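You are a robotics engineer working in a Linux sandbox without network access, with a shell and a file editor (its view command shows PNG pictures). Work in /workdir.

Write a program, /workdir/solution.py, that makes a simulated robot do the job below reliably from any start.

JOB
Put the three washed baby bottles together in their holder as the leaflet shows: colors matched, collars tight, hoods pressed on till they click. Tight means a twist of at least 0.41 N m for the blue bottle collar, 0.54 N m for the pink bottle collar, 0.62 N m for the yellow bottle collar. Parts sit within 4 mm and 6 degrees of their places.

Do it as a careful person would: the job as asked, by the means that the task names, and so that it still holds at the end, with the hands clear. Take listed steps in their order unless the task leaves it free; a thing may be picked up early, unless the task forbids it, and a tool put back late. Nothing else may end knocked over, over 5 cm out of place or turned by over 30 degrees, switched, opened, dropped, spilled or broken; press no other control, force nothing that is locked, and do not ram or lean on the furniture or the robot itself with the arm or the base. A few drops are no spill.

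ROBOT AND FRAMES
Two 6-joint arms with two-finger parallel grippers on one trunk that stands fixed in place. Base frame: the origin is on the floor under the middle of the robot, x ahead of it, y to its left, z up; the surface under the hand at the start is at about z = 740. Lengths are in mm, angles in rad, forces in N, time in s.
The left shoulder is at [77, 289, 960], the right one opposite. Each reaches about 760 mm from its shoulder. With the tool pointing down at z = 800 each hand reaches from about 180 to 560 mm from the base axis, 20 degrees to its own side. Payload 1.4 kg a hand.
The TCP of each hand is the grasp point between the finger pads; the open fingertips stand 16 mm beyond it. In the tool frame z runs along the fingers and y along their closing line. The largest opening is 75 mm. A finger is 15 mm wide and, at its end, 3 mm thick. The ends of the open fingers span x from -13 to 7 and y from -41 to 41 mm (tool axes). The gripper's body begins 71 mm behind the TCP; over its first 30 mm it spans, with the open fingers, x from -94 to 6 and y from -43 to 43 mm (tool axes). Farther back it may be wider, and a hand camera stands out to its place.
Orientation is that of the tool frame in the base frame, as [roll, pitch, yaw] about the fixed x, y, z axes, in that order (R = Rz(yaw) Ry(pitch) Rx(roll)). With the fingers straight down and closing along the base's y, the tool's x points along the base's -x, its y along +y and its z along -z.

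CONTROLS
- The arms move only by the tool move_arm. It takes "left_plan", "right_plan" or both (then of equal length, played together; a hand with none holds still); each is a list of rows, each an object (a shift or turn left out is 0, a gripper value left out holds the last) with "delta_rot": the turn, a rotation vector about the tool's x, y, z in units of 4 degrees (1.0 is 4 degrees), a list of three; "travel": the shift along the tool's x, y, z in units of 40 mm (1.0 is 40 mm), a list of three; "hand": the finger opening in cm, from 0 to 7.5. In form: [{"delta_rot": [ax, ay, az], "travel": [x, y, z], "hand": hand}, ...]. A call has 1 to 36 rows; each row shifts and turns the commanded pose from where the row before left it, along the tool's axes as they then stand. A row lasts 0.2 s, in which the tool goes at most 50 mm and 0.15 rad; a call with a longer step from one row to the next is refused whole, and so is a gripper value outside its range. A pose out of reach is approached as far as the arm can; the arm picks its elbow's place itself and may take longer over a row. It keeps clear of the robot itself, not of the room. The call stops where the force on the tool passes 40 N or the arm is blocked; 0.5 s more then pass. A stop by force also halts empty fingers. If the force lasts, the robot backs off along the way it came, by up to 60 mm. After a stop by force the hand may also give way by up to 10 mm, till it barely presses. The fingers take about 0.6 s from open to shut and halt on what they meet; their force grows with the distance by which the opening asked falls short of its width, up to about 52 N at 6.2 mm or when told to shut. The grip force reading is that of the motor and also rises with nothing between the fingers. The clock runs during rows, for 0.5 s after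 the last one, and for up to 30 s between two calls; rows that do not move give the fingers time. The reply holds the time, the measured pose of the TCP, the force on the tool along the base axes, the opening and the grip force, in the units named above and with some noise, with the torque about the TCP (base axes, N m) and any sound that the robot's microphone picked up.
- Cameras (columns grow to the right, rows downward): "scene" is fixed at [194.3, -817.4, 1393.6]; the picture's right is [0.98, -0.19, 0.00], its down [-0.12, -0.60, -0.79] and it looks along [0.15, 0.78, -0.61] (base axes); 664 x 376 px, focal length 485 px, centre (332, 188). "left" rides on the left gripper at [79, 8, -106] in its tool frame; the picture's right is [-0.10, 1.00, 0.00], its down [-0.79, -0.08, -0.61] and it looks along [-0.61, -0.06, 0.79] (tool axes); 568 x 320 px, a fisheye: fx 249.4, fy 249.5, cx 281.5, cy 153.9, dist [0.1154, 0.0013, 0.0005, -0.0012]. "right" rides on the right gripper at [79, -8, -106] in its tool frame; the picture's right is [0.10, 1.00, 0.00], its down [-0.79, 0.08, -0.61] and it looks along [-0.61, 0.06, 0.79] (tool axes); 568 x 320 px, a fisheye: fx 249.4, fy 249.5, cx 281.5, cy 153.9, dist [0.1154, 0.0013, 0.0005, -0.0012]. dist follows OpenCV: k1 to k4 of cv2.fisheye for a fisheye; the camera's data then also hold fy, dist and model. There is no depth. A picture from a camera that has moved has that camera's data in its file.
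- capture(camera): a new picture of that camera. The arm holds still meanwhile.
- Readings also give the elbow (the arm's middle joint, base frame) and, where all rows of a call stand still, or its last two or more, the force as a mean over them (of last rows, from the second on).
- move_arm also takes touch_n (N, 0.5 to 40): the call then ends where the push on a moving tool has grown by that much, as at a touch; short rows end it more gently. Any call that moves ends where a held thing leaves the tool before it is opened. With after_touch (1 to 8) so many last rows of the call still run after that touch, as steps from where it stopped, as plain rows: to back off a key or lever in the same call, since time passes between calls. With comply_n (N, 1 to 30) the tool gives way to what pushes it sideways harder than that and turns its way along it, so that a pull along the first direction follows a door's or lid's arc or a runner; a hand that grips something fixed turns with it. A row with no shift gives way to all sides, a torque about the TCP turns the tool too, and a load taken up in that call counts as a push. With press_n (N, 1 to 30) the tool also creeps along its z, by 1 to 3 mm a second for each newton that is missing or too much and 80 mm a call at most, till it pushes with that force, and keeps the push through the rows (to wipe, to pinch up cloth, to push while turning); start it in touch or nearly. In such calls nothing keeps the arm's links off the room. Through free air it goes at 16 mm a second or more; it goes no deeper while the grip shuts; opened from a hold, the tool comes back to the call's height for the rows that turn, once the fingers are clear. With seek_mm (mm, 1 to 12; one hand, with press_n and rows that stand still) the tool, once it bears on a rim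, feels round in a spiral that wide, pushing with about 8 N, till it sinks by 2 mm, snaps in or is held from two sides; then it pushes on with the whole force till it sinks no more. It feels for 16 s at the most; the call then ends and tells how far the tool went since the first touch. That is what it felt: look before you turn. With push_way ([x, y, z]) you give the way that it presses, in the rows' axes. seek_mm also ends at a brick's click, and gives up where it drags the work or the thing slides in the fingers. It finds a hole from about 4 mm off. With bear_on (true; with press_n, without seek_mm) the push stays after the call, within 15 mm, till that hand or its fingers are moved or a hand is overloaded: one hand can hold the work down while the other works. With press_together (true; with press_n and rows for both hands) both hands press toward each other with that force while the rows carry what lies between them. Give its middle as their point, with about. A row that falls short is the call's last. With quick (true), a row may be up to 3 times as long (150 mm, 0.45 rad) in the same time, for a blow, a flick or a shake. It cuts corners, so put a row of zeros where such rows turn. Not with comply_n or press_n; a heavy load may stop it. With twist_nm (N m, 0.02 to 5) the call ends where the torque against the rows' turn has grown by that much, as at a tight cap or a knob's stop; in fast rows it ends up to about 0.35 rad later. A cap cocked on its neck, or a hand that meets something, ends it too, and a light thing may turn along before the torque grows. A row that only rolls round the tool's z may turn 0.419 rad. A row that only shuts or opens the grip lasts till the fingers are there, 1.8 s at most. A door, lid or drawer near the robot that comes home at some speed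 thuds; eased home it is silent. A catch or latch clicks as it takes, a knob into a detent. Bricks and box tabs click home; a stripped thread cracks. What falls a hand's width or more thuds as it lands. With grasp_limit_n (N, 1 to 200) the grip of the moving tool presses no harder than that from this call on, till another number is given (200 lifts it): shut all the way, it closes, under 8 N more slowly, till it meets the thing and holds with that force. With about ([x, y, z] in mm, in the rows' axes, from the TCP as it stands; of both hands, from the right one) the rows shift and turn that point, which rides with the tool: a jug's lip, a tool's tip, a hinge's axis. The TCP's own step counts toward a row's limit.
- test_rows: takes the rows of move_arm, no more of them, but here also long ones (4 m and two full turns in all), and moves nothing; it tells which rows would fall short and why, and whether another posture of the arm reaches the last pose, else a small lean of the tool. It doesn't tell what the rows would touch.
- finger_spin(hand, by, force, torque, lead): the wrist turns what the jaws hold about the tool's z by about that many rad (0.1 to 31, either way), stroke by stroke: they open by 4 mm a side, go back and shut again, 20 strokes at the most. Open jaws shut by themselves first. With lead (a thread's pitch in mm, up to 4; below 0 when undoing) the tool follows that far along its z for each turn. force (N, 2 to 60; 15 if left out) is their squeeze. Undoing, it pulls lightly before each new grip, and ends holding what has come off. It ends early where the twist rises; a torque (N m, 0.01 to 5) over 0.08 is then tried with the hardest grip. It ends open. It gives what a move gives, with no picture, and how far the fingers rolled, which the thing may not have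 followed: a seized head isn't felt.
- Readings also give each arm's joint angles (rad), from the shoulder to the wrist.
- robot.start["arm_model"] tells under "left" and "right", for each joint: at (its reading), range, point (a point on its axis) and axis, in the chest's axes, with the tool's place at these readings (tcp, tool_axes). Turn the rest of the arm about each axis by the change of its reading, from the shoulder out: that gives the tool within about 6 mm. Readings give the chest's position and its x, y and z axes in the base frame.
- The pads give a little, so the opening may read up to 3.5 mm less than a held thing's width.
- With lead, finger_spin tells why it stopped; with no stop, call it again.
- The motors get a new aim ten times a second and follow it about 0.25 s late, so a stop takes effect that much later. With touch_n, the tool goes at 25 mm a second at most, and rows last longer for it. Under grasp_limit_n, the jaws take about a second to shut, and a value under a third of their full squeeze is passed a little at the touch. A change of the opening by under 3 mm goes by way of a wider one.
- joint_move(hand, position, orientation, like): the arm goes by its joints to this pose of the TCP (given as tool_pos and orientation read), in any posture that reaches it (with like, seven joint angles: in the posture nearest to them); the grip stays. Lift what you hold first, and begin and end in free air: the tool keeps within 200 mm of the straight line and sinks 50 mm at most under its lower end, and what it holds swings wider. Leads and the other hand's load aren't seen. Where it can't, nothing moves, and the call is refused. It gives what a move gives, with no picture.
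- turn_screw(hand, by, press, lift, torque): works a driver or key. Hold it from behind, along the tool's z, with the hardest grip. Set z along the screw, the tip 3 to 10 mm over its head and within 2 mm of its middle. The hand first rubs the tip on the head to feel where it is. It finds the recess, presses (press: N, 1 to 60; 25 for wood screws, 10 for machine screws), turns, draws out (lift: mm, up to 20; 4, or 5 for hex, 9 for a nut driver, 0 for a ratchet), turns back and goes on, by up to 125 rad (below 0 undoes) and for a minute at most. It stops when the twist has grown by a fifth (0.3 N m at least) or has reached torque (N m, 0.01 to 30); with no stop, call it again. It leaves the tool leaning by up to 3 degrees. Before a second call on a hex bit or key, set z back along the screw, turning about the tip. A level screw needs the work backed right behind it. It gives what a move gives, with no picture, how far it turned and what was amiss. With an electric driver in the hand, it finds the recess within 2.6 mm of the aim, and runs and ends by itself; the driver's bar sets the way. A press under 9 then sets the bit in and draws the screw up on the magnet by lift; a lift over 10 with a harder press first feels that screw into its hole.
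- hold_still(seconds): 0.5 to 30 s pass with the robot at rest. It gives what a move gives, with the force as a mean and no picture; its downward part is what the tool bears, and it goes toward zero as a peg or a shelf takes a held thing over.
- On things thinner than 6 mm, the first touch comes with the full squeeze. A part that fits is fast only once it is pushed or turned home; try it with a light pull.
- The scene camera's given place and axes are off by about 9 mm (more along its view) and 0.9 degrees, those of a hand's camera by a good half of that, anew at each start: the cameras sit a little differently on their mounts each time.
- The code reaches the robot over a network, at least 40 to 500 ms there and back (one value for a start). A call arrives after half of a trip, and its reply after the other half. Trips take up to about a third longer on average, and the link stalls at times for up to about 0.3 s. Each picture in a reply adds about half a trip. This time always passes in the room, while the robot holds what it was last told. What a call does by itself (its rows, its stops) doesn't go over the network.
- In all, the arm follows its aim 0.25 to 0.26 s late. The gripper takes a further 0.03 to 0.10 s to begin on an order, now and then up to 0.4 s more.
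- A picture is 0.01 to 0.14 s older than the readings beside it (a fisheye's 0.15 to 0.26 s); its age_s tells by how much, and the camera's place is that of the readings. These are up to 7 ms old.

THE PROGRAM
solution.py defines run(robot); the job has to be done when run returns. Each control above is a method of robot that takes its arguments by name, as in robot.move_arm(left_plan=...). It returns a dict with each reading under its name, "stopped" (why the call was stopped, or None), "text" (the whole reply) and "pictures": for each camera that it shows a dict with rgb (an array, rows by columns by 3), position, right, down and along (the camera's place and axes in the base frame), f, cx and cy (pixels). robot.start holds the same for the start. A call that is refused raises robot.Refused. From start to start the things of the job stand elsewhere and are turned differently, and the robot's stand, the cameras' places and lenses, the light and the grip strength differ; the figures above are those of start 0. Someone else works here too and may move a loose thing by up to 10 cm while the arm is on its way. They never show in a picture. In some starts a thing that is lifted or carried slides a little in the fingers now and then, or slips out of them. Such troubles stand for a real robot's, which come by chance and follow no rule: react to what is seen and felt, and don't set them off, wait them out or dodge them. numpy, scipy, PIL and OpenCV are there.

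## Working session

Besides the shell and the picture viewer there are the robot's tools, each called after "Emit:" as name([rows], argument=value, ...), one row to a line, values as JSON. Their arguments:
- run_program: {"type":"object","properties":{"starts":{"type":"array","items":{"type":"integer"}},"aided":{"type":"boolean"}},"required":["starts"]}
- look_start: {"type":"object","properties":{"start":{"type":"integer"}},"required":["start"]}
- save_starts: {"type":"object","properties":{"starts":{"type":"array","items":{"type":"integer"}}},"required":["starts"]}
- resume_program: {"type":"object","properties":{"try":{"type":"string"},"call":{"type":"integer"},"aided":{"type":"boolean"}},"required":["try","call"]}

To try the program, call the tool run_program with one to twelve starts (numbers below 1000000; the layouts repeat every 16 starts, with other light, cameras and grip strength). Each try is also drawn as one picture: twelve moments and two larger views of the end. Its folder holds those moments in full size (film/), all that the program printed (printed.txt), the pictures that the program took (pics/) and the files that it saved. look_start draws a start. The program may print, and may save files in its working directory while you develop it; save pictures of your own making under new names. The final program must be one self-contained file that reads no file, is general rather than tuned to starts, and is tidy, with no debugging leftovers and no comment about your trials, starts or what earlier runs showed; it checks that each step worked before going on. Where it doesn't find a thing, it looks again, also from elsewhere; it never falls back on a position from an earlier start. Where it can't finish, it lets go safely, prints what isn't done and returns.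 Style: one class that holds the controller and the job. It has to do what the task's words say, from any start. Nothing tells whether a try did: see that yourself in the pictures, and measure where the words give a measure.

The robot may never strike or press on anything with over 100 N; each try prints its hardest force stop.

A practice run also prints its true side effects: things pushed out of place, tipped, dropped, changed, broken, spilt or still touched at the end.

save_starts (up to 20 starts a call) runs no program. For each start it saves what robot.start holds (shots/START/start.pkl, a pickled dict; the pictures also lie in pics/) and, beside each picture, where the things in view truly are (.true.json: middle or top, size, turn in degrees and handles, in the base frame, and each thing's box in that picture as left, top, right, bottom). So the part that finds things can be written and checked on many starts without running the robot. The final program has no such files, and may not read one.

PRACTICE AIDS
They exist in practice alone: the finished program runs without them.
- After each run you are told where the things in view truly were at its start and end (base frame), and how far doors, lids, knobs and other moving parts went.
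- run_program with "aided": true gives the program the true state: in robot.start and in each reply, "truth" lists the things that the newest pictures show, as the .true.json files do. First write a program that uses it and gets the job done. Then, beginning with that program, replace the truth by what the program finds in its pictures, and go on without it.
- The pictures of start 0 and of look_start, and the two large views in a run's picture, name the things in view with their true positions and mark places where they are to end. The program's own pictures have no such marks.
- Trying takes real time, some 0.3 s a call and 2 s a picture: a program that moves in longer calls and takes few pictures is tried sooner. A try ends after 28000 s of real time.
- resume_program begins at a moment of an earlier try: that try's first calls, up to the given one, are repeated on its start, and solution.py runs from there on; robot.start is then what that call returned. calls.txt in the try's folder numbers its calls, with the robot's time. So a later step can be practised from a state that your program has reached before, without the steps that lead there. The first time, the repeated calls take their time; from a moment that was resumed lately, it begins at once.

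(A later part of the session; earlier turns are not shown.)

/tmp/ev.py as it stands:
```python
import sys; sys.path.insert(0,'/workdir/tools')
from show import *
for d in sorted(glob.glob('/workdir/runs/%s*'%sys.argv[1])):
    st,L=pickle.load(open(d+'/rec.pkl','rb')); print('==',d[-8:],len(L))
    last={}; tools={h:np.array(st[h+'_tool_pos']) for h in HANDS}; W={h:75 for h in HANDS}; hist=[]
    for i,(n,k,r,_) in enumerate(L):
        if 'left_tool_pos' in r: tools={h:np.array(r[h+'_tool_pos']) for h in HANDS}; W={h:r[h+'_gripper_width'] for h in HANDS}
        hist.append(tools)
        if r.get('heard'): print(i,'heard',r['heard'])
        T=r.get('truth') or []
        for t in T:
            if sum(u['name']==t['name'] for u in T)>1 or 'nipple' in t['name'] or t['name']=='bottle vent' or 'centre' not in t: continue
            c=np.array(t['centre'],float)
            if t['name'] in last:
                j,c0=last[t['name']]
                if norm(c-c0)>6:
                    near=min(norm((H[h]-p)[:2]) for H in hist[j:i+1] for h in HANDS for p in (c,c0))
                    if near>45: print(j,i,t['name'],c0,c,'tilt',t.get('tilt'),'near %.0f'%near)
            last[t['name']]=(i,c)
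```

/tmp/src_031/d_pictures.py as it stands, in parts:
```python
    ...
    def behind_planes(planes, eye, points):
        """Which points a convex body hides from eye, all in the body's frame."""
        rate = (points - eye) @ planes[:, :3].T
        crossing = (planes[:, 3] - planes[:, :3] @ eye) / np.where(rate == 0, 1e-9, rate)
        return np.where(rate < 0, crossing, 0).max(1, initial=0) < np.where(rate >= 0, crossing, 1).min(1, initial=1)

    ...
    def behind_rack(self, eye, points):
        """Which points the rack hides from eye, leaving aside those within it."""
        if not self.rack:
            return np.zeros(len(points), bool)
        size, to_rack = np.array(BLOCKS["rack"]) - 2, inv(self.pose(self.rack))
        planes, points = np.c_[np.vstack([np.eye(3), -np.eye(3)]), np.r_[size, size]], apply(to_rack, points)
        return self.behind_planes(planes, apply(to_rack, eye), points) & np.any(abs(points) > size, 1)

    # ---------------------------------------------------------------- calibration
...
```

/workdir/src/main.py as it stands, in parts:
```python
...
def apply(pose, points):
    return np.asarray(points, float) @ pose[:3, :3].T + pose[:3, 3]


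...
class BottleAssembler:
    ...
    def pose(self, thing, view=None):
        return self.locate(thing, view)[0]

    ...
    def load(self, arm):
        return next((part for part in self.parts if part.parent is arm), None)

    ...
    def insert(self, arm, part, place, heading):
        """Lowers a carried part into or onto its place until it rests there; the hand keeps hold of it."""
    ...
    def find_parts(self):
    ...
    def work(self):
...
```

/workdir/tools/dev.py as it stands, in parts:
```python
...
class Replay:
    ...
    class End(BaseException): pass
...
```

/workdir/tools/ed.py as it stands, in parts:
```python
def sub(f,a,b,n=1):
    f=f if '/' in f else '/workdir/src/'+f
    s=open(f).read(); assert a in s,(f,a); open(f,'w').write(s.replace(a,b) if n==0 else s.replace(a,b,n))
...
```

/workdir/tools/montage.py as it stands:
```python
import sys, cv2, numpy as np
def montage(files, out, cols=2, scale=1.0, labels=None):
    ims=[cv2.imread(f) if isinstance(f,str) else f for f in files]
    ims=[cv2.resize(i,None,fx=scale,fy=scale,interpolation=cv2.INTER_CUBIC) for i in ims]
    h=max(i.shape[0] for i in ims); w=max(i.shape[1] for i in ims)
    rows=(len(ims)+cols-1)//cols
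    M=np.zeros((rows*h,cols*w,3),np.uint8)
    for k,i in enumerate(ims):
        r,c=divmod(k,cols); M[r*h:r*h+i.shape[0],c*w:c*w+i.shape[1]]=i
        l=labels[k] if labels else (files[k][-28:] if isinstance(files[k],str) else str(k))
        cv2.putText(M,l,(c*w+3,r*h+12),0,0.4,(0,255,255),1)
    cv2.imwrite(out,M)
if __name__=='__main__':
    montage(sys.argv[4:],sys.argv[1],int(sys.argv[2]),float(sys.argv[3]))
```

Emit:
run_program(starts=[54,55,56,57,58,59,60,61,62,63,64,65], aided=false)

```text
start 54: the program ran to its end; ended at 1732 s after 726 calls; force stops 0; side effects: none; picture: runs/032_start54/film.png
truly, at the start (base frame, mm): bottle holder middle [612.0, 44.0, 758.0], turned -85.0 degrees; blue baby bottle middle [486.0, 132.0, 792.0], turned -53.0 degrees; bottle vent middle [508.0, -312.0, 789.0], turned -92.0 degrees; bottle nipple middle [751.0, 194.0, 758.0], turned 42.0 degrees; pink baby bottle middle [529.0, 218.0, 792.0], turned -91.0 degrees; bottle vent middle [566.0, -313.0, 789.0], turned -92.0 degrees; bottle nipple middle [478.0, -9.0, 758.0], turned -154.0 degrees; yellow baby bottle middle [357.0, 218.0, 792.0], turned -141.0 degrees; bottle vent middle [624.0, -315.0, 789.0], turned -92.0 degrees; bottle nipple middle [326.0, -48.0, 758.0], turned 176.0 degrees; blue bottle collar middle [364.0, -122.0, 750.0], turned -87.0 degrees; blue bottle hood middle [589.0, -185.0, 764.0], turned 131.0 degrees; pink bottle collar middle [361.0, 112.0, 750.0], turned -76.0 degrees; pink bottle hood middle [507.0, -173.0, 764.0], turned -75.0 degrees; yellow bottle collar middle [374.0, 40.0, 750.0], turned -89.0 degrees; yellow bottle hood middle [484.0, -90.0, 764.0], turned -78.0 degrees
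truly, at the end (base frame, mm): bottle holder middle [611.0, 44.0, 758.0], turned -85.0 degrees; blue baby bottle middle [602.0, 131.0, 798.0], turned -31.0 degrees; pink baby bottle middle [609.0, 43.0, 798.0], turned -7.0 degrees; yellow baby bottle middle [618.0, -44.0, 798.0], turned -150.0 degrees; blue bottle collar middle [602.0, 131.0, 850.0], turned 152.0 degrees; blue bottle hood middle [602.0, 131.0, 878.0], turned -180.0 degrees; pink bottle collar middle [609.0, 43.0, 850.0], turned -157.0 degrees; pink bottle hood middle [609.0, 43.0, 878.0], turned -37.0 degrees; yellow bottle collar middle [618.0, -44.0, 850.0], turned 80.0 degrees; yellow bottle hood middle [618.0, -44.0, 878.0], turned -48.0 degrees; gear top plate middle [378.0, -449.0, 748.0], turned -92.0 degrees; cartridge nut middle [435.0, 435.0, 752.0], turned -90.0 degrees; tap dome middle [460.0, 355.0, 762.0], turned -90.0 degrees; spare window crank middle [472.0, -432.0, 755.0], turned -86.0 degrees; crank cap middle [475.0, -517.0, 746.0], turned -90.0 degrees; gear cover middle [378.0, -649.0, 752.0], turned -90.0 degrees
Trying again: the fingers closed to 32 mm on the nipple.
Trying again: the yellow collar is not where it was.
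All three bottles are put together.

start 55: the program ran to its end; ended at 1326 s after 557 calls; force stops 0; side effects: none; picture: runs/032_start55/film.png
truly, at the start (base frame, mm): bottle holder middle [503.0, -38.0, 758.0], turned 99.0 degrees; blue baby bottle middle [399.0, 317.0, 792.0], turned 98.0 degrees; bottle vent middle [440.0, -250.0, 789.0], turned -92.0 degrees; bottle nipple middle [364.0, -62.0, 758.0], turned -10.0 degrees; pink baby bottle middle [493.0, 180.0, 792.0], turned -98.0 degrees; bottle vent middle [498.0, -252.0, 789.0], turned -92.0 degrees; bottle nipple middle [408.0, 59.0, 758.0], turned -84.0 degrees; yellow baby bottle middle [366.0, 141.0, 792.0], turned -3.0 degrees; bottle vent middle [556.0, -255.0, 789.0], turned -92.0 degrees; bottle nipple middle [499.0, 249.0, 758.0], turned -152.0 degrees; blue bottle collar middle [259.0, -18.0, 750.0], turned -63.0 degrees; blue bottle hood middle [351.0, -225.0, 764.0], turned 120.0 degrees; pink bottle collar middle [261.0, 163.0, 750.0], turned -93.0 degrees; pink bottle hood middle [390.0, -142.0, 764.0], turned 82.0 degrees; yellow bottle collar middle [321.0, 56.0, 750.0], turned -92.0 degrees; yellow bottle hood middle [269.0, -141.0, 764.0], turned -101.0 degrees
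truly, at the end (base frame, mm): bottle holder middle [502.0, -38.0, 758.0], turned 99.0 degrees; blue baby bottle middle [488.0, 48.0, 798.0], turned 57.0 degrees; pink baby bottle middle [501.0, -38.0, 798.0], turned -166.0 degrees; yellow baby bottle middle [515.0, -125.0, 798.0], turned 20.0 degrees; blue bottle collar middle [488.0, 48.0, 850.0], turned 173.0 degrees; blue bottle hood middle [488.0, 48.0, 878.0], turned 134.0 degrees; pink bottle collar middle [501.0, -38.0, 850.0], turned -41.0 degrees; pink bottle hood middle [501.0, -38.0, 878.0], turned 98.0 degrees; yellow bottle collar middle [515.0, -125.0, 850.0], turned 69.0 degrees; yellow bottle hood middle [515.0, -125.0, 878.0], turned -125.0 degrees; tap dome middle [360.0, 405.0, 762.0], turned -90.0 degrees; gear top plate middle [278.0, -399.0, 748.0], turned -92.0 degrees; cartridge nut middle [335.0, 485.0, 752.0], turned -90.0 degrees; spare window crank middle [372.0, -382.0, 755.0], turned -86.0 degrees; crank cap middle [375.0, -467.0, 746.0], turned -90.0 degrees; thumb nut middle [375.0, -524.0, 747.0], turned -90.0 degrees
Trying again: the green vent is not where it was.
All three bottles are put together.

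start 56: the program ran to its end; ended at 1314 s after 623 calls; force stops 0; side effects: none; picture: runs/032_start56/film.png
truly, at the start (base frame, mm): bottle holder middle [600.0, -86.0, 758.0], turned -90.0 degrees; blue baby bottle middle [633.0, 95.0, 792.0], turned 88.0 degrees; bottle vent middle [533.0, -363.0, 789.0], turned -90.0 degrees; bottle nipple middle [509.0, 67.0, 758.0], turned -1.0 degrees; pink baby bottle middle [400.0, 166.0, 792.0], turned -62.0 degrees; bottle vent middle [591.0, -363.0, 789.0], turned -90.0 degrees; bottle nipple middle [680.0, -27.0, 758.0], turned -69.0 degrees; yellow baby bottle middle [557.0, 176.0, 792.0], turned -32.0 degrees; bottle vent middle [649.0, -362.0, 789.0], turned -90.0 degrees; bottle nipple middle [438.0, -266.0, 758.0], turned 17.0 degrees; blue bottle collar middle [380.0, -92.0, 750.0], turned -97.0 degrees; blue bottle hood middle [361.0, -313.0, 764.0], turned -163.0 degrees; pink bottle collar middle [432.0, 69.0, 750.0], turned -89.0 degrees; pink bottle hood middle [493.0, -149.0, 764.0], turned -170.0 degrees; yellow bottle collar middle [364.0, -6.0, 750.0], turned -94.0 degrees; yellow bottle hood middle [481.0, -43.0, 764.0], turned 24.0 degrees
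truly, at the end (base frame, mm): bottle holder middle [598.0, -86.0, 758.0], turned -90.0 degrees; blue baby bottle middle [597.0, 1.0, 798.0], turned 57.0 degrees; bottle nipple middle [596.0, -87.0, 872.0], turned 20.0 degrees; pink baby bottle middle [597.0, -87.0, 798.0], turned -44.0 degrees; bottle nipple middle [597.0, 1.0, 872.0], turned -15.0 degrees; yellow baby bottle middle [597.0, -175.0, 798.0], turned -97.0 degrees; bottle nipple middle [598.0, -175.0, 872.0], turned -18.0 degrees; blue bottle collar middle [597.0, 1.0, 850.0], turned 115.0 degrees; blue bottle hood middle [597.0, 1.0, 878.0], turned -155.0 degrees; pink bottle collar middle [597.0, -87.0, 850.0], turned 88.0 degrees; pink bottle hood middle [597.0, -87.0, 878.0], turned 168.0 degrees; yellow bottle collar middle [597.0, -175.0, 850.0], turned 3.0 degrees; yellow bottle hood middle [597.0, -175.0, 878.0], turned 6.0 degrees; gear top plate middle [378.0, -499.0, 748.0], turned -92.0 degrees; tap dome middle [460.0, 305.0, 762.0], turned -90.0 degrees; spare window crank middle [472.0, -482.0, 755.0], turned -86.0 degrees
All three bottles are put together.

start 57: the program ran to its end; ended at 1279 s after 615 calls; force stops 0; side effects: none; picture: runs/032_start57/film.png
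truly, at the start (base frame, mm): bottle holder middle [558.0, 81.0, 758.0], turned -56.0 degrees; blue baby bottle middle [720.0, 320.0, 792.0], turned 180.0 degrees; bottle vent middle [531.0, -200.0, 789.0], turned -94.0 degrees; bottle nipple middle [352.0, -42.0, 758.0], turned -82.0 degrees; pink baby bottle middle [640.0, 261.0, 792.0], turned 29.0 degrees; bottle vent middle [589.0, -204.0, 789.0], turned -94.0 degrees; bottle nipple middle [468.0, -216.0, 758.0], turned 174.0 degrees; yellow baby bottle middle [536.0, 274.0, 792.0], turned 43.0 degrees; bottle vent middle [647.0, -208.0, 789.0], turned -94.0 degrees; bottle nipple middle [405.0, 183.0, 758.0], turned -166.0 degrees; blue bottle collar middle [363.0, 21.0, 750.0], turned -101.0 degrees; blue bottle hood middle [382.0, -122.0, 764.0], turned 83.0 degrees; pink bottle collar middle [423.0, 315.0, 750.0], turned -93.0 degrees; pink bottle hood middle [485.0, -107.0, 764.0], turned 150.0 degrees; yellow bottle collar middle [409.0, 97.0, 750.0], turned -89.0 degrees; yellow bottle hood middle [390.0, -212.0, 764.0], turned 58.0 degrees
truly, at the end (base frame, mm): bottle holder middle [559.0, 81.0, 758.0], turned -56.0 degrees; blue baby bottle middle [509.0, 154.0, 798.0], turned -173.0 degrees; pink baby bottle middle [558.0, 81.0, 798.0], turned 8.0 degrees; yellow baby bottle middle [607.0, 7.0, 798.0], turned 45.0 degrees; blue bottle collar middle [509.0, 154.0, 850.0], turned 115.0 degrees; blue bottle hood middle [509.0, 154.0, 878.0], turned 118.0 degrees; pink bottle collar middle [558.0, 81.0, 850.0], turned 65.0 degrees; pink bottle hood middle [558.0, 81.0, 878.0], turned 162.0 degrees; yellow bottle collar middle [607.0, 7.0, 850.0], turned 93.0 degrees; yellow bottle hood middle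 [607.0, 7.0, 878.0], turned 89.0 degrees; gear top plate middle [378.0, -349.0, 748.0], turned -92.0 degrees; gear cover middle [378.0, -549.0, 752.0], turned -90.0 degrees; tap dome middle [460.0, 455.0, 762.0], turned -90.0 degrees; cartridge nut middle [435.0, 535.0, 752.0], turned -90.0 degrees; crank cap middle [475.0, -417.0, 746.0], turned -90.0 degrees; thumb nut middle [475.0, -474.0, 747.0], turned -90.0 degrees
Trying again: the green vent is not where it was.
All three bottles are put together.

start 58: the program ran to its end; ended at 1212 s after 603 calls; force stops 0; side effects: none; picture: runs/032_start58/film.png
truly, at the start (base frame, mm): bottle holder middle [536.0, -20.0, 758.0], turned -86.0 degrees; blue baby bottle middle [523.0, 243.0, 792.0], turned -80.0 degrees; bottle vent middle [498.0, -235.0, 789.0], turned -76.0 degrees; bottle nipple middle [406.0, 105.0, 758.0], turned 111.0 degrees; pink baby bottle middle [609.0, 211.0, 792.0], turned -45.0 degrees; bottle vent middle [554.0, -221.0, 789.0], turned -76.0 degrees; bottle nipple middle [627.0, -42.0, 758.0], turned 145.0 degrees; yellow baby bottle middle [398.0, 198.0, 792.0], turned 99.0 degrees; bottle vent middle [611.0, -207.0, 789.0], turned -76.0 degrees; bottle nipple middle [446.0, 39.0, 758.0], turned 152.0 degrees; blue bottle collar middle [347.0, -49.0, 750.0], turned -89.0 degrees; blue bottle hood middle [377.0, -205.0, 764.0], turned -67.0 degrees; pink bottle collar middle [331.0, 112.0, 750.0], turned -65.0 degrees; pink bottle hood middle [414.0, -91.0, 764.0], turned 90.0 degrees; yellow bottle collar middle [350.0, 21.0, 750.0], turned -75.0 degrees; yellow bottle hood middle [286.0, -132.0, 764.0], turned 20.0 degrees
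truly, at the end (base frame, mm): bottle holder middle [537.0, -19.0, 758.0], turned -86.0 degrees; blue baby bottle middle [530.0, 68.0, 798.0], turned -70.0 degrees; pink baby bottle middle [536.0, -20.0, 798.0], turned -23.0 degrees; yellow baby bottle middle [542.0, -107.0, 798.0], turned 16.0 degrees; blue bottle collar middle [530.0, 68.0, 850.0], turned 134.0 degrees; blue bottle hood middle [530.0, 68.0, 878.0], turned -35.0 degrees; pink bottle collar middle [536.0, -20.0, 850.0], turned 119.0 degrees; pink bottle hood middle [536.0, -20.0, 878.0], turned 98.0 degrees; yellow bottle collar middle [542.0, -107.0, 850.0], turned -4.0 degrees; yellow bottle hood middle [542.0, -107.0, 878.0], turned -4.0 degrees; gear top plate middle [328.0, -449.0, 748.0], turned -92.0 degrees; cartridge nut middle [385.0, 435.0, 752.0], turned -90.0 degrees; tap dome middle [410.0, 355.0, 762.0], turned -90.0 degrees; spare window crank middle [422.0, -432.0, 755.0], turned -86.0 degrees; crank cap middle [425.0, -517.0, 746.0], turned -90.0 degrees; spare tap lever middle [518.0, 435.0, 752.0], turned -90.0 degrees
All three bottles are put together.

start 59: the program ran to its end; ended at 1212 s after 587 calls; force stops 0; side effects: none; picture: runs/032_start59/film.png
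truly, at the start (base frame, mm): bottle holder middle [588.0, 72.0, 758.0], turned -100.0 degrees; blue baby bottle middle [468.0, 224.0, 792.0], turned -83.0 degrees; bottle vent middle [517.0, -144.0, 789.0], turned -100.0 degrees; bottle nipple middle [462.0, 104.0, 758.0], turned -45.0 degrees; pink baby bottle middle [610.0, 274.0, 792.0], turned 135.0 degrees; bottle vent middle [574.0, -155.0, 789.0], turned -100.0 degrees; bottle nipple middle [397.0, -86.0, 758.0], turned -13.0 degrees; yellow baby bottle middle [378.0, 317.0, 792.0], turned -128.0 degrees; bottle vent middle [631.0, -165.0, 789.0], turned -100.0 degrees; bottle nipple middle [307.0, 155.0, 758.0], turned 35.0 degrees; blue bottle collar middle [304.0, -18.0, 750.0], turned -70.0 degrees; blue bottle hood middle [436.0, -227.0, 764.0], turned -83.0 degrees; pink bottle collar middle [359.0, 225.0, 750.0], turned -92.0 degrees; pink bottle hood middle [439.0, 21.0, 764.0], turned 151.0 degrees; yellow bottle collar middle [365.0, 88.0, 750.0], turned -93.0 degrees; yellow bottle hood middle [316.0, -178.0, 764.0], turned 148.0 degrees
truly, at the end (base frame, mm): bottle holder middle [588.0, 72.0, 758.0], turned -101.0 degrees; blue baby bottle middle [604.0, 158.0, 798.0], turned -87.0 degrees; pink baby bottle middle [587.0, 73.0, 798.0], turned -141.0 degrees; yellow baby bottle middle [571.0, -14.0, 798.0], turned -94.0 degrees; blue bottle collar middle [604.0, 158.0, 850.0], turned 137.0 degrees; blue bottle hood middle [604.0, 158.0, 878.0], turned -82.0 degrees; pink bottle collar middle [587.0, 73.0, 850.0], turned 132.0 degrees; pink bottle hood middle [587.0, 73.0, 878.0], turned 164.0 degrees; yellow bottle collar middle [571.0, -14.0, 850.0], turned 74.0 degrees; yellow bottle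 hood middle [571.0, -14.0, 878.0], turned -136.0 degrees; gear top plate middle [328.0, -349.0, 748.0], turned -92.0 degrees; tap dome middle [410.0, 455.0, 762.0], turned -90.0 degrees; gear cover middle [328.0, -549.0, 752.0], turned -90.0 degrees; crank cap middle [425.0, -417.0, 746.0], turned -90.0 degrees; cartridge nut middle [385.0, 535.0, 752.0], turned -90.0 degrees; thumb nut middle [425.0, -474.0, 747.0], turned -90.0 degrees
All three bottles are put together.

start 60: the program ran to its end; ended at 1244 s after 537 calls; force stops 0; side effects: none; picture: runs/032_start60/film.png
truly, at the start (base frame, mm): bottle holder middle [530.0, -72.0, 758.0], turned -89.0 degrees; blue baby bottle middle [430.0, 149.0, 792.0], turned -177.0 degrees; bottle vent middle [497.0, -285.0, 789.0], turned -100.0 degrees; bottle nipple middle [256.0, -30.0, 758.0], turned 150.0 degrees; pink baby bottle middle [593.0, 186.0, 792.0], turned 47.0 degrees; bottle vent middle [554.0, -295.0, 789.0], turned -100.0 degrees; bottle nipple middle [623.0, 56.0, 758.0], turned 5.0 degrees; yellow baby bottle middle [340.0, 218.0, 792.0], turned -163.0 degrees; bottle vent middle [611.0, -306.0, 789.0], turned -100.0 degrees; bottle nipple middle [300.0, -220.0, 758.0], turned -31.0 degrees; blue bottle collar middle [391.0, -92.0, 750.0], turned -115.0 degrees; blue bottle hood middle [409.0, -274.0, 764.0], turned -175.0 degrees; pink bottle collar middle [434.0, 59.0, 750.0], turned -60.0 degrees; pink bottle hood middle [409.0, -181.0, 764.0], turned -122.0 degrees; yellow bottle collar middle [306.0, 50.0, 750.0], turned -105.0 degrees; yellow bottle hood middle [513.0, 132.0, 764.0], turned -92.0 degrees
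truly, at the end (base frame, mm): bottle holder middle [531.0, -72.0, 758.0], turned -89.0 degrees; blue baby bottle middle [530.0, 16.0, 798.0], turned -173.0 degrees; bottle nipple middle [530.0, 15.0, 872.0], turned -138.0 degrees; pink baby bottle middle [531.0, -71.0, 798.0], turned -116.0 degrees; yellow baby bottle middle [532.0, -160.0, 798.0], turned 65.0 degrees; bottle nipple middle [531.0, -71.0, 872.0], turned -127.0 degrees; blue bottle collar middle [530.0, 16.0, 850.0], turned 102.0 degrees; blue bottle hood middle [530.0, 16.0, 878.0], turned 167.0 degrees; pink bottle collar middle [531.0, -71.0, 850.0], turned -54.0 degrees; pink bottle hood middle [531.0, -71.0, 878.0], turned -91.0 degrees; yellow bottle collar middle [532.0, -160.0, 850.0], turned -63.0 degrees; yellow bottle hood middle [532.0, -160.0, 878.0], turned -111.0 degrees; gear top plate middle [328.0, -449.0, 748.0], turned -92.0 degrees; cartridge nut middle [385.0, 435.0, 752.0], turned -90.0 degrees; tap dome middle [410.0, 355.0, 762.0], turned -90.0 degrees; spare window crank middle [422.0, -432.0, 755.0], turned -86.0 degrees
Trying again: the amber nipple is not where it was.
All three bottles are put together.

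start 61: the program ran to its end; ended at 1343 s after 552 calls; force stops 0; side effects: none; picture: runs/032_start61/film.png
truly, at the start (base frame, mm): bottle holder middle [514.0, 50.0, 758.0], turned -89.0 degrees; blue baby bottle middle [457.0, 243.0, 792.0], turned 124.0 degrees; bottle vent middle [434.0, -213.0, 789.0], turned -85.0 degrees; bottle nipple middle [420.0, 157.0, 758.0], turned -89.0 degrees; pink baby bottle middle [549.0, 235.0, 792.0], turned -113.0 degrees; bottle vent middle [492.0, -208.0, 789.0], turned -85.0 degrees; bottle nipple middle [249.0, 173.0, 758.0], turned 68.0 degrees; yellow baby bottle middle [260.0, 290.0, 792.0], turned -110.0 degrees; bottle vent middle [550.0, -203.0, 789.0], turned -85.0 degrees; bottle nipple middle [634.0, 324.0, 758.0], turned -153.0 degrees; blue bottle collar middle [282.0, 46.0, 750.0], turned -84.0 degrees; blue bottle hood middle [346.0, -199.0, 764.0], turned -43.0 degrees; pink bottle collar middle [375.0, 292.0, 750.0], turned -80.0 degrees; pink bottle hood middle [393.0, -48.0, 764.0], turned 131.0 degrees; yellow bottle collar middle [316.0, 126.0, 750.0], turned -83.0 degrees; yellow bottle hood middle [414.0, 55.0, 764.0], turned 14.0 degrees
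truly, at the end (base frame, mm): bottle holder middle [514.0, 50.0, 758.0], turned -90.0 degrees; blue baby bottle middle [513.0, 137.0, 798.0], turned 154.0 degrees; pink baby bottle middle [513.0, 50.0, 798.0], turned 114.0 degrees; yellow baby bottle middle [514.0, -38.0, 798.0], turned -49.0 degrees; blue bottle collar middle [513.0, 137.0, 850.0], turned 171.0 degrees; blue bottle hood middle [513.0, 137.0, 878.0], turned -67.0 degrees; pink bottle collar middle [513.0, 50.0, 850.0], turned -69.0 degrees; pink bottle hood middle [513.0, 50.0, 878.0], turned 149.0 degrees; yellow bottle collar middle [514.0, -38.0, 850.0], turned 80.0 degrees; yellow bottle hood middle [514.0, -38.0, 878.0], turned 31.0 degrees; tap dome middle [360.0, 455.0, 762.0], turned -90.0 degrees; gear top plate middle [278.0, -349.0, 748.0], turned -92.0 degrees; crank cap middle [375.0, -417.0, 746.0], turned -90.0 degrees; thumb nut middle [375.0, -474.0, 747.0], turned -90.0 degrees; gear cover middle [278.0, -549.0, 752.0], turned -90.0 degrees; cartridge nut middle [335.0, 535.0, 752.0], turned -90.0 degrees
All three bottles are put together.

start 62: the program ran to its end; ended at 1240 s after 582 calls; force stops 0; side effects: none; picture: runs/032_start62/film.png
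truly, at the start (base frame, mm): bottle holder middle [550.0, 14.0, 758.0], turned -90.0 degrees; blue baby bottle middle [437.0, 157.0, 792.0], turned 72.0 degrees; bottle vent middle [466.0, -190.0, 789.0], turned -116.0 degrees; bottle nipple middle [392.0, -159.0, 758.0], turned 2.0 degrees; pink baby bottle middle [565.0, 211.0, 792.0], turned -80.0 degrees; bottle vent middle [518.0, -216.0, 789.0], turned -116.0 degrees; bottle nipple middle [313.0, 252.0, 758.0], turned -172.0 degrees; yellow baby bottle middle [414.0, 257.0, 792.0], turned -25.0 degrees; bottle vent middle [569.0, -242.0, 789.0], turned -116.0 degrees; bottle nipple middle [634.0, 108.0, 758.0], turned -15.0 degrees; blue bottle collar middle [331.0, -6.0, 750.0], turned -77.0 degrees; blue bottle hood middle [331.0, -233.0, 764.0], turned -60.0 degrees; pink bottle collar middle [351.0, 165.0, 750.0], turned -67.0 degrees; pink bottle hood middle [450.0, -5.0, 764.0], turned 9.0 degrees; yellow bottle collar middle [347.0, 82.0, 750.0], turned -100.0 degrees; yellow bottle hood middle [307.0, -133.0, 764.0], turned 16.0 degrees
truly, at the end (base frame, mm): bottle holder middle [550.0, 15.0, 758.0], turned -90.0 degrees; blue baby bottle middle [550.0, 103.0, 798.0], turned 31.0 degrees; pink baby bottle middle [550.0, 14.0, 798.0], turned -98.0 degrees; yellow baby bottle middle [549.0, -74.0, 798.0], turned -40.0 degrees; blue bottle collar middle [550.0, 103.0, 850.0], turned 63.0 degrees; blue bottle hood middle [550.0, 103.0, 878.0], turned -27.0 degrees; pink bottle collar middle [550.0, 14.0, 850.0], turned 126.0 degrees; pink bottle hood middle [550.0, 14.0, 878.0], turned 17.0 degrees; yellow bottle collar middle [549.0, -74.0, 850.0], turned 63.0 degrees; yellow bottle hood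 middle [549.0, -74.0, 878.0], turned -18.0 degrees; gear top plate middle [328.0, -399.0, 748.0], turned -92.0 degrees; tap dome middle [410.0, 405.0, 762.0], turned -90.0 degrees; cartridge nut middle [385.0, 485.0, 752.0], turned -90.0 degrees; spare window crank middle [422.0, -382.0, 755.0], turned -86.0 degrees; crank cap middle [425.0, -467.0, 746.0], turned -90.0 degrees; gear cover middle [328.0, -599.0, 752.0], turned -90.0 degrees
Trying again: the yellow collar is not where it was.
All three bottles are put together.

start 63: the program ran to its end; ended at 1438 s after 662 calls; force stops 0; side effects: none; picture: runs/032_start63/film.png
truly, at the start (base frame, mm): bottle holder middle [625.0, 20.0, 758.0], turned -80.0 degrees; blue baby bottle middle [470.0, 79.0, 792.0], turned 175.0 degrees; bottle vent middle [481.0, -169.0, 789.0], turned -93.0 degrees; bottle nipple middle [427.0, 276.0, 758.0], turned 30.0 degrees; pink baby bottle middle [596.0, 221.0, 792.0], turned 13.0 degrees; bottle vent middle [539.0, -172.0, 789.0], turned -93.0 degrees; bottle nipple middle [493.0, 270.0, 758.0], turned 100.0 degrees; yellow baby bottle middle [513.0, 201.0, 792.0], turned -155.0 degrees; bottle vent middle [597.0, -174.0, 789.0], turned -93.0 degrees; bottle nipple middle [454.0, -6.0, 758.0], turned 16.0 degrees; blue bottle collar middle [358.0, -17.0, 750.0], turned -104.0 degrees; blue bottle hood middle [399.0, -205.0, 764.0], turned 170.0 degrees; pink bottle collar middle [429.0, 191.0, 750.0], turned -103.0 degrees; pink bottle hood middle [481.0, -81.0, 764.0], turned -102.0 degrees; yellow bottle collar middle [356.0, 107.0, 750.0], turned -86.0 degrees; yellow bottle hood middle [351.0, -116.0, 764.0], turned -148.0 degrees
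truly, at the end (base frame, mm): bottle holder middle [625.0, 19.0, 758.0], turned -80.0 degrees; blue baby bottle middle [611.0, 107.0, 798.0], turned -171.0 degrees; pink baby bottle middle [624.0, 19.0, 798.0], turned 77.0 degrees; yellow baby bottle middle [639.0, -68.0, 798.0], turned 130.0 degrees; blue bottle collar middle [611.0, 107.0, 850.0], turned 111.0 degrees; blue bottle hood middle [611.0, 107.0, 878.0], turned 175.0 degrees; pink bottle collar middle [624.0, 19.0, 850.0], turned 79.0 degrees; pink bottle hood middle [624.0, 19.0, 878.0], turned -52.0 degrees; yellow bottle collar middle [639.0, -68.0, 850.0], turned 47.0 degrees; yellow bottle hood middle [639.0, -68.0, 878.0], turned -158.0 degrees; gear top plate middle [378.0, -399.0, 748.0], turned -92.0 degrees; tap dome middle [460.0, 405.0, 762.0], turned -90.0 degrees; cartridge nut middle [435.0, 485.0, 752.0], turned -90.0 degrees; gear cover middle [378.0, -599.0, 752.0], turned -90.0 degrees; spare window crank middle [472.0, -382.0, 755.0], turned -86.0 degrees; crank cap middle [475.0, -467.0, 746.0], turned -90.0 degrees
All three bottles are put together.

start 64: the program ran to its end; ended at 1225 s after 545 calls; force stops 0; side effects: none; picture: runs/032_start64/film.png
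truly, at the start (base frame, mm): bottle holder middle [501.0, -95.0, 758.0], turned -89.0 degrees; blue baby bottle middle [439.0, 88.0, 792.0], turned -38.0 degrees; bottle vent middle [370.0, -307.0, 789.0], turned -80.0 degrees; bottle nipple middle [220.0, 149.0, 758.0], turned 20.0 degrees; pink baby bottle middle [583.0, 171.0, 792.0], turned -73.0 degrees; bottle vent middle [427.0, -298.0, 789.0], turned -80.0 degrees; bottle nipple middle [597.0, -29.0, 758.0], turned 174.0 degrees; yellow baby bottle middle [342.0, -176.0, 792.0], turned 7.0 degrees; bottle vent middle [484.0, -288.0, 789.0], turned -80.0 degrees; bottle nipple middle [363.0, -389.0, 758.0], turned 122.0 degrees; blue bottle collar middle [268.0, -185.0, 750.0], turned -93.0 degrees; blue bottle hood middle [257.0, -358.0, 764.0], turned -27.0 degrees; pink bottle collar middle [308.0, 111.0, 750.0], turned -109.0 degrees; pink bottle hood middle [414.0, -114.0, 764.0], turned 4.0 degrees; yellow bottle collar middle [317.0, -15.0, 750.0], turned -86.0 degrees; yellow bottle hood middle [398.0, -20.0, 764.0], turned -25.0 degrees
truly, at the end (base frame, mm): bottle holder middle [501.0, -94.0, 758.0], turned -90.0 degrees; blue baby bottle middle [499.0, -7.0, 798.0], turned -16.0 degrees; bottle nipple middle [500.0, -94.0, 872.0], turned -143.0 degrees; pink baby bottle middle [500.0, -95.0, 798.0], turned 175.0 degrees; bottle nipple middle [499.0, -6.0, 872.0], turned -114.0 degrees; yellow baby bottle middle [500.0, -182.0, 798.0], turned -67.0 degrees; bottle nipple middle [500.0, -182.0, 872.0], turned 56.0 degrees; blue bottle collar middle [499.0, -7.0, 850.0], turned 136.0 degrees; blue bottle hood middle [499.0, -7.0, 878.0], turned 88.0 degrees; pink bottle collar middle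 [500.0, -95.0, 850.0], turned -47.0 degrees; pink bottle hood middle [500.0, -95.0, 878.0], turned 58.0 degrees; yellow bottle collar middle [500.0, -182.0, 850.0], turned -23.0 degrees; yellow bottle hood middle [500.0, -182.0, 878.0], turned -18.0 degrees; cartridge nut middle [335.0, 385.0, 752.0], turned -90.0 degrees; gear top plate middle [278.0, -499.0, 748.0], turned -92.0 degrees; tap dome middle [360.0, 305.0, 762.0], turned -90.0 degrees
Trying again: the amber nipple is not where it was.
All three bottles are put together.

start 65: the program ran to its end; ended at 1261 s after 515 calls; force stops 0; side effects: none; picture: runs/032_start65/film.png
truly, at the start (base frame, mm): bottle holder middle [515.0, 47.0, 758.0], turned -92.0 degrees; blue baby bottle middle [545.0, 322.0, 792.0], turned -168.0 degrees; bottle vent middle [502.0, -133.0, 789.0], turned -97.0 degrees; bottle nipple middle [607.0, 107.0, 758.0], turned 134.0 degrees; pink baby bottle middle [630.0, 205.0, 792.0], turned 176.0 degrees; bottle vent middle [560.0, -140.0, 789.0], turned -97.0 degrees; bottle nipple middle [409.0, 174.0, 758.0], turned -126.0 degrees; yellow baby bottle middle [418.0, 267.0, 792.0], turned 153.0 degrees; bottle vent middle [617.0, -146.0, 789.0], turned -97.0 degrees; bottle nipple middle [360.0, -122.0, 758.0], turned 13.0 degrees; blue bottle collar middle [343.0, 43.0, 750.0], turned -89.0 degrees; blue bottle hood middle [419.0, 80.0, 764.0], turned 26.0 degrees; pink bottle collar middle [324.0, 200.0, 750.0], turned -111.0 degrees; pink bottle hood middle [384.0, -50.0, 764.0], turned 67.0 degrees; yellow bottle collar middle [321.0, 114.0, 750.0], turned -83.0 degrees; yellow bottle hood middle [352.0, -210.0, 764.0], turned -159.0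 degrees
truly, at the end (base frame, mm): bottle holder middle [515.0, 47.0, 758.0], turned -92.0 degrees; blue baby bottle middle [517.0, 136.0, 798.0], turned 124.0 degrees; pink baby bottle middle [515.0, 47.0, 798.0], turned 36.0 degrees; yellow baby bottle middle [512.0, -41.0, 798.0], turned 26.0 degrees; blue bottle collar middle [517.0, 136.0, 850.0], turned 29.0 degrees; blue bottle hood middle [517.0, 136.0, 878.0], turned 21.0 degrees; pink bottle collar middle [515.0, 47.0, 850.0], turned 2.0 degrees; pink bottle hood middle [515.0, 47.0, 878.0], turned 85.0 degrees; yellow bottle collar middle [512.0, -41.0, 850.0], turned -31.0 degrees; yellow bottle hood middle [512.0, -41.0, 878.0], turned -121.0 degrees; tap dome middle [410.0, 455.0, 762.0], turned -90.0 degrees; gear top plate middle [328.0, -349.0, 748.0], turned -92.0 degrees; gear cover middle [328.0, -549.0, 752.0], turned -90.0 degrees; cartridge nut middle [385.0, 535.0, 752.0], turned -90.0 degrees; crank cap middle [425.0, -417.0, 746.0], turned -90.0 degrees; thumb nut middle [425.0, -474.0, 747.0], turned -90.0 degrees
Trying again: the amber nipple is not where it was.
All three bottles are put together.
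```

```bash
cd /workdir; mkdir -p keep; cp solution.py keep/solution_032.py; rm -rf keep/src_032; cp -r src keep/src_032; ls runs/032_start55 runs/032_start55/film; tail -3 runs/032_start55/calls.txt | cut -c1-300; grep -il "thud\|crack" runs/032_*/calls.txt; python - <<'E'
from PIL import Image
print(Image.open('/workdir/runs/032_start55/film.png').size)
E
```

```text
runs/032_start55:
calls.txt
film
film.png
pics
printed.txt
solution.py

runs/032_start55/film:
00_0s.png
01_40s.png
02_121s.png
03_157s.png
04_219s.png
05_310s.png
06_436s.png
07_606s.png
08_839s.png
09_985s.png
10_1151s.png
11_1326s.png
555 1318.5 s move_arm
556 1318.8 s capture
557 1326.2 s move_arm
(1280, 1000)
```

View /workdir/runs/032_start55/film.png

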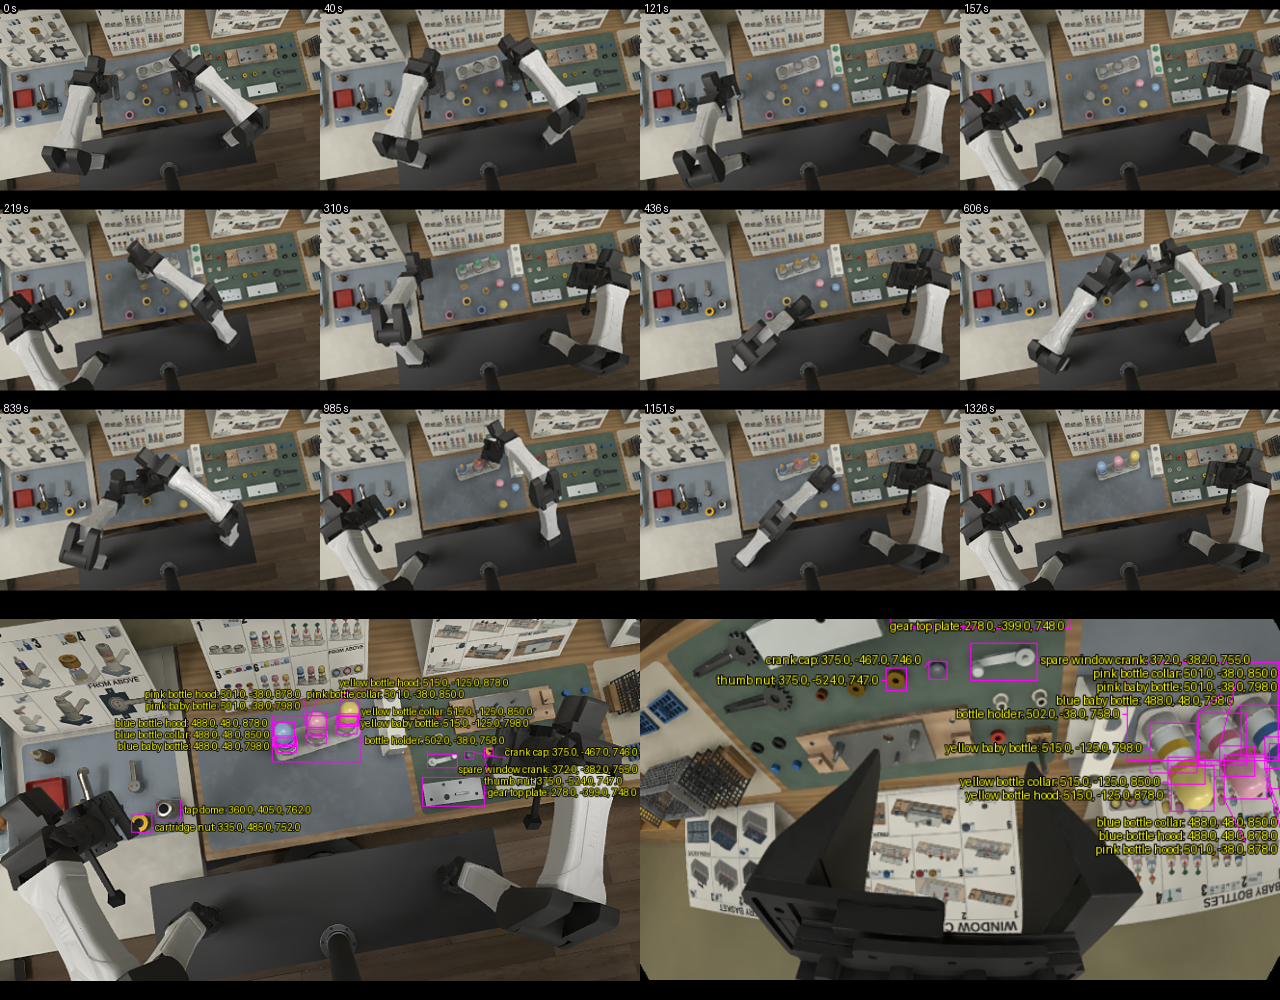

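```bash
cd /workdir; cat tools/dev.py; export PYTHONWARNINGS=ignore; python /tmp/ev.py 031 | grep -v "heard snap" | head -30; python - <<'E'
import pickle
e=pickle.load(open('/workdir/runs/031_start48/events.pkl','rb'))
t=[x for x in e if x.get('truth')][3]['truth']; print(t[:3])
E
```

```text
"""dev harness: recording / replaying robots, traced controller"""
import os; os.environ.setdefault('OMP_NUM_THREADS','1'); os.environ.setdefault('OPENBLAS_NUM_THREADS','1')
import sys; sys.path[:0]=['/workdir/tools','/workdir/src']
import pickle, time, glob, numpy as np, cv2, traceback
cv2.setNumThreads(1)
np.set_printoptions(precision=2,suppress=True,linewidth=190)
class Rec:
    def __init__(s,robot): s.r=robot; s.start=robot.start; s.Refused=robot.Refused; s.log=[]; s.truth=robot.start.get('truth')
    def __getattr__(s,n):
        def f(**k):
            t=time.time(); r=getattr(s.r,n)(**k); c=dict(r)
            if n=='capture': c['pictures']={h:{a:b for a,b in p.items() if a!='rgb'} for h,p in r['pictures'].items()}
            s.log.append((n,k,c,time.time()-t))
            if n=='capture': s.truth=r.get('truth')
            return r
        return f
    def save(s,f='rec.pkl'): pickle.dump((s.start,s.log),open(f,'wb'))
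def picture_files(d): return sorted((f for f in glob.glob(d+'/pics/*.png') if '/000_' not in f),key=lambda f:int(os.path.basename(f).split('_')[0]))
class Replay:
    class Refused(Exception): pass
    class End(BaseException): pass
    def __init__(s,d,i=0): s.start,s.all=pickle.load(open(d+'/rec.pkl','rb')); s.log=s.all[:i]; s.truth=s.start.get('truth'); s.files=picture_files(d)
    def __getattr__(s,n):
        def f(**k):
            while len(s.log)<len(s.all) and s.all[len(s.log)][0]=='hold_still'!=n: s.log.append(s.all[len(s.log)])
            if len(s.log)>=len(s.all): raise s.End('log ended')
            e=s.all[len(s.log)]
            if e[0]!=n: raise s.End('call %d: %s, recorded %s'%(len(s.log),n,e[0]))
            r=e[2]
            if n=='capture':
                s.truth=r.get('truth'); rgb=cv2.imread(s.files[sum(x[0]==n for x in s.log)])[...,::-1]
                r=dict(r,pictures={h:dict(p,rgb=rgb) for h,p in r['pictures'].items()})
            s.log.append(e); return r
        return f
== _start42 588
== _start43 583
== _start44 528
== _start45 537
== _start46 623
== _start47 684
== _start48 503
== _start49 562
== _start50 603
== _start51 494
== _start52 486
== _start53 573
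[{'name': 'bottle holder', 'centre': [501.0, -95.0, 758.0], 'size': [256.0, 80.0, 36.0], 'yaw': -89.0, 'tilt': 0, 'foot_top_z': [740.0, 776.0]}, {'name': 'blue baby bottle', 'centre': [439.0, 88.0, 792.0], 'size': [52.0, 52.0, 105.0], 'yaw': -38.0, 'tilt': 0, 'foot_top_z': [740.0, 845.0]}, {'name': 'bottle vent', 'centre': [370.0, -307.0, 789.0], 'size': [34.0, 34.0, 75.0], 'yaw': -80.0, 'tilt': 0, 'foot_top_z': [752.0, 827.0]}]
```

```bash
cd /workdir; export PYTHONWARNINGS=ignore; cat /tmp/ev.py; python tools/show.py 031_42 148 175 | cut -c1-200;  python tools/show.py 031_45 117 135 | cut -c1-200; python tools/show.py 031_45 264 280 | cut -c1-200
```

```text
import sys; sys.path.insert(0,'/workdir/tools')
from show import *
for d in sorted(glob.glob('/workdir/runs/%s*'%sys.argv[1])):
    st,L=pickle.load(open(d+'/rec.pkl','rb')); print('==',d[-8:],len(L))
    last={}; tools={h:np.array(st[h+'_tool_pos']) for h in HANDS}; W={h:75 for h in HANDS}; hist=[]
    for i,(n,k,r,_) in enumerate(L):
        if 'left_tool_pos' in r: tools={h:np.array(r[h+'_tool_pos']) for h in HANDS}; W={h:r[h+'_gripper_width'] for h in HANDS}
        hist.append(tools)
        if r.get('heard'): print(i,'heard',r['heard'])
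        T=r.get('truth') or []
        for t in T:
            if sum(u['name']==t['name'] for u in T)>1 or 'nipple' in t['name'] or t['name']=='bottle vent' or 'centre' not in t: continue
            c=np.array(t['centre'],float)
            if t['name'] in last:
                j,c0=last[t['name']]
                if norm(c-c0)>6:
                    near=min(norm((H[h]-p)[:2]) for H in hist[j:i+1] for h in HANDS for p in (c,c0))
                    if near>45: print(j,i,t['name'],c0,c,'tilt',t.get('tilt'),'near %.0f'%near)
            last[t['name']]=(i,c)
  148 insert R | vent 1.24 z788.4 t0.3 err(0.5 0.8 -0.6) t0 o: bo1.2 bo1.1 ve1.4
  151 withdraw R | vent 1.29 z788.1 t0.6 err(0.8 1.1 -0.9) t0 o: bo1.3
151 fetch amber nipple pink bottle right 0.50 take 0.45 give 0.54 ease 1.00
  154 reach_for R | nipple -0.02 z740.0 t0.0 o: bo1.1 bo1.1 ni1.2 cu1.0 cu1.0
154 Trying again: the amber nipple is not where it was.
154 get_clear 
156 find_again 
163 lose amber nipple
163 fetch amber nipple blue bottle left 0.50 take -0.51 give -0.46 ease 1.00
  165 reach_for L | nipple 1.11 z739.8 t0.0 err(0.2 -0.1 -0.2) t0 o: co1.1 co1.0 ni1.1
  167 reach_for L | nipple 1.14 z739.8 t0.0 err(0.2 -0.1 -0.2) t0 o: 
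  170 pick_up L | nipple 1.13 z740.0 t0.3 err(0.6 -0.2 -0.0) t0 o: 
171 insert left amber nipple blue bottle -0.46
  173 insert L | nipple 1.02 z879.7 t0.3 err(1.0 0.2 -0.3) t1 | bottle 1.19 z745.8 t0.3 err(0.1 -0.8 -0.2) t0 || est(2.0 3.3 133.8) true(1.0 2.0 134.0) o: ve1.3 bo1.1 ve1.3 cu0.8
  175 insert L | nipple 1.08 z869.8 t11.8 err(0.4 0.0 3.8) t11 o: bo1.2 ve1.3 bo1.2 ve1.2 cu0.9
  119 reach_for R | vent 0.73 z751.8 t0.0 err(-0.1 0.6 -0.2) t0 o: 
  121 reach_for R | vent 0.56 z751.8 t0.0 err(-0.0 0.6 -0.2) t0 o: 
  123 pick_up R | vent 0.47 z751.7 t0.1 err(0.2 0.3 -0.3) t1 o: 
123 Trying again: the green vent is not where it was.
123 get_clear 
124 insert right green vent blue bottle 0.77
  126 insert R | vent 1.07 z865.6 t0.3 err(0.4 1.0 0.6) t0 | bottle 1.14 z745.9 t0.1 err(0.4 -0.3 -0.1) t0 || est(-1.0 2.4 119.7) true(-1.0 1.0 119.0) o: 
  128 insert R | vent 0.78 z798.8 t0.4 err(-0.4 1.0 0.8) t1 o: bo1.0 bo1.1 ve1.2
  130 insert R | vent 0.87 z789.0 t1.9 err(-0.9 0.5 -0.0) t1 o: bo1.2 bo1.1 ve1.3
  133 withdraw R | vent 1.07 z788.4 t1.7 err(-1.9 -0.5 -0.6) t0 o: bo1.2
133 fetch amber nipple blue bottle left 0.50 take -0.38 give -0.34 ease 1.00
  266 withdraw L | bottle 1.33 z746.7 t0.7 err(0.6 0.4 0.7) t0 o: co0.9 ni0.9 cu0.7
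266 fetch blue collar blue bottle left 0.50 take -1.13 give -0.34 ease 1.00
  269 reach_for L | collar 0.00 z740.0 t0.0 err(27.2 97.0 0.0) t0 o: co1.1
269 Trying again: the blue collar is not where it was.
269 get_clear 
271 find_again 
277 lose blue collar
277 fetch yellow collar yellow bottle right 0.50 take 1.03 give 0.53 ease 1.00
```

```bash
cd /workdir; export PYTHONWARNINGS=ignore; cat > /tmp/rv.py <<'E'
import sys; sys.path.insert(0,'/workdir/tools')
from traced import *
main.print=lambda t:None
class T(BottleAssembler):
    def sight(s,view,part):
        m=super().sight(view,part)
        if part.kind=='vent' and sys._getframe(1).f_code.co_name=='inspect' and part in sys._getframe(1).f_locals['needed'] and s.pose(part)[2,3]<760: s.out.append(m)
        return m
    def fetch_next(s,kind,c):
        if kind=='nipple': raise Replay.End('x')
        return super().fetch_next(kind,c)
for n in sys.argv[1:]:
    R=Replay('/workdir/runs/031_start'+n); a=T(R); a.out=[]
    try: a.find_parts(); a.work()
    except Replay.End as e: print(n,e,[m and round(float(m),2) for m in a.out])
E
python - <<'E'
import sys; sys.path.insert(0,'/workdir/tools')
from ed import *
sub('d_pictures.py','''        """Which points the rack hides from eye, leaving aside those within it."""
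''','')
sub('d_pictures.py','''        planes, points = np.c_[np.vstack([np.eye(3), -np.eye(3)]), np.r_[size, size]], apply(to_rack, points)
        return self.behind_planes(planes, apply(to_rack, eye), points) & np.any(abs(points) > size, 1)
''','''        planes = np.c_[np.vstack([np.eye(3), -np.eye(3)]), np.r_[size, size]]
        return self.behind_planes(planes, apply(to_rack, eye), apply(to_rack, points))
''')
E
python tools/build.py; (python /tmp/rv.py 42 43 44 45 46 47 > /tmp/a1 & python /tmp/rv.py 48 49 50 51 52 53 > /tmp/a2; wait; cat /tmp/a1 /tmp/a2); python - <<'E'
import pickle
for n in range(42,54):
    e=pickle.load(open(f'/workdir/runs/031_start{n}/events.pkl','rb'))
    print(n,[x['seen'].get(i) and round(float(x['seen'][i]),2) for x in e if x['tag']=='inspect' for i in x['needed'] if x['parts'][i][0]=='vent' and x['parts'][i][2][2,3]<760])
E
```

```text
1786 lines
42 call 121: move_arm, recorded capture [1.41, 1.33, 1.46, 1.45, 1.34]
43 x [1.22, 1.2, 1.11, 1.11, 1.13, 1.12, 1.13, 1.04, 1.09]
44 x [1.26, 1.16, 1.2, 1.23, 1.29, 1.22, 1.28, 1.22, 1.13]
45 x [1.31, 1.18, 1.2, 1.2, 1.12, 1.1, 1.06, 1.0, 0.91]
46 call 104: move_arm, recorded capture [1.33, 1.43]
47 x [1.17, 1.05, 1.07, 1.21, 0.99, 1.06, 1.15, 1.16, 1.23]
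48 call 108: move_arm, recorded capture [1.24, 1.24, 1.35, 1.42, 1.43]
49 x [1.27, 1.34, 1.2, 1.25, 1.26, 1.18, 1.23, 1.11, 1.13]
50 x [1.23, 1.03, 1.07, 1.22, 1.11, 1.28, 1.18, 1.17, 1.16]
51 x [1.33, 1.29, 1.33, 1.31, 1.27, 1.35, 1.28, 1.24, 1.38]
52 x [1.31, 1.18, 1.21, 1.31, 1.3, 1.15, 1.33, 1.12, 1.11]
53 x [1.26, 1.15, 1.26, 1.26, 1.12, 1.27, 1.24, 1.11, 1.1]
42 [0.86, 0.77, 0.73, 0.84, 0.88, 0.91, 0.91, 0.88, 0.92]
43 [0.77, 0.73, 0.61, 0.94, 1.08, 1.12, 0.9, 1.01, 1.03]
44 [0.84, 0.87, 0.8, 0.74, 0.79, 0.66, 0.84, 0.77, 0.64]
45 [0.95, 0.9, 0.83, 0.7, 0.65, 0.58, 0.73, 0.56, 0.47]
46 [0.92, 1.01, 1.04, 1.03, 0.96, 0.89, 0.98, 1.07, 1.05]
47 [1.08, 1.12, 1.17, 0.91, 0.84, 0.84, 0.93, 1.15, 1.16]
48 [0.72, 0.67, 0.61, 0.98, 0.96, 0.94, 0.88, 0.85, 0.76]
49 [0.76, 0.8, 0.62, 0.92, 1.06, 0.97, 0.85, 1.0, 1.02]
50 [0.95, 0.79, 0.76, 0.78, 0.66, 0.67, 0.87, 0.71, 0.65]
51 [0.83, 0.79, 0.71, 0.81, 0.76, 0.76, 0.76, 0.73, 0.78]
52 [1.19, 1.11, 1.16, 1.15, 1.1, 1.08, 1.11, 1.09, 1.08]
53 [0.8, 0.71, 0.67, 0.86, 0.82, 0.86, 0.89, 0.71, 0.59]
```

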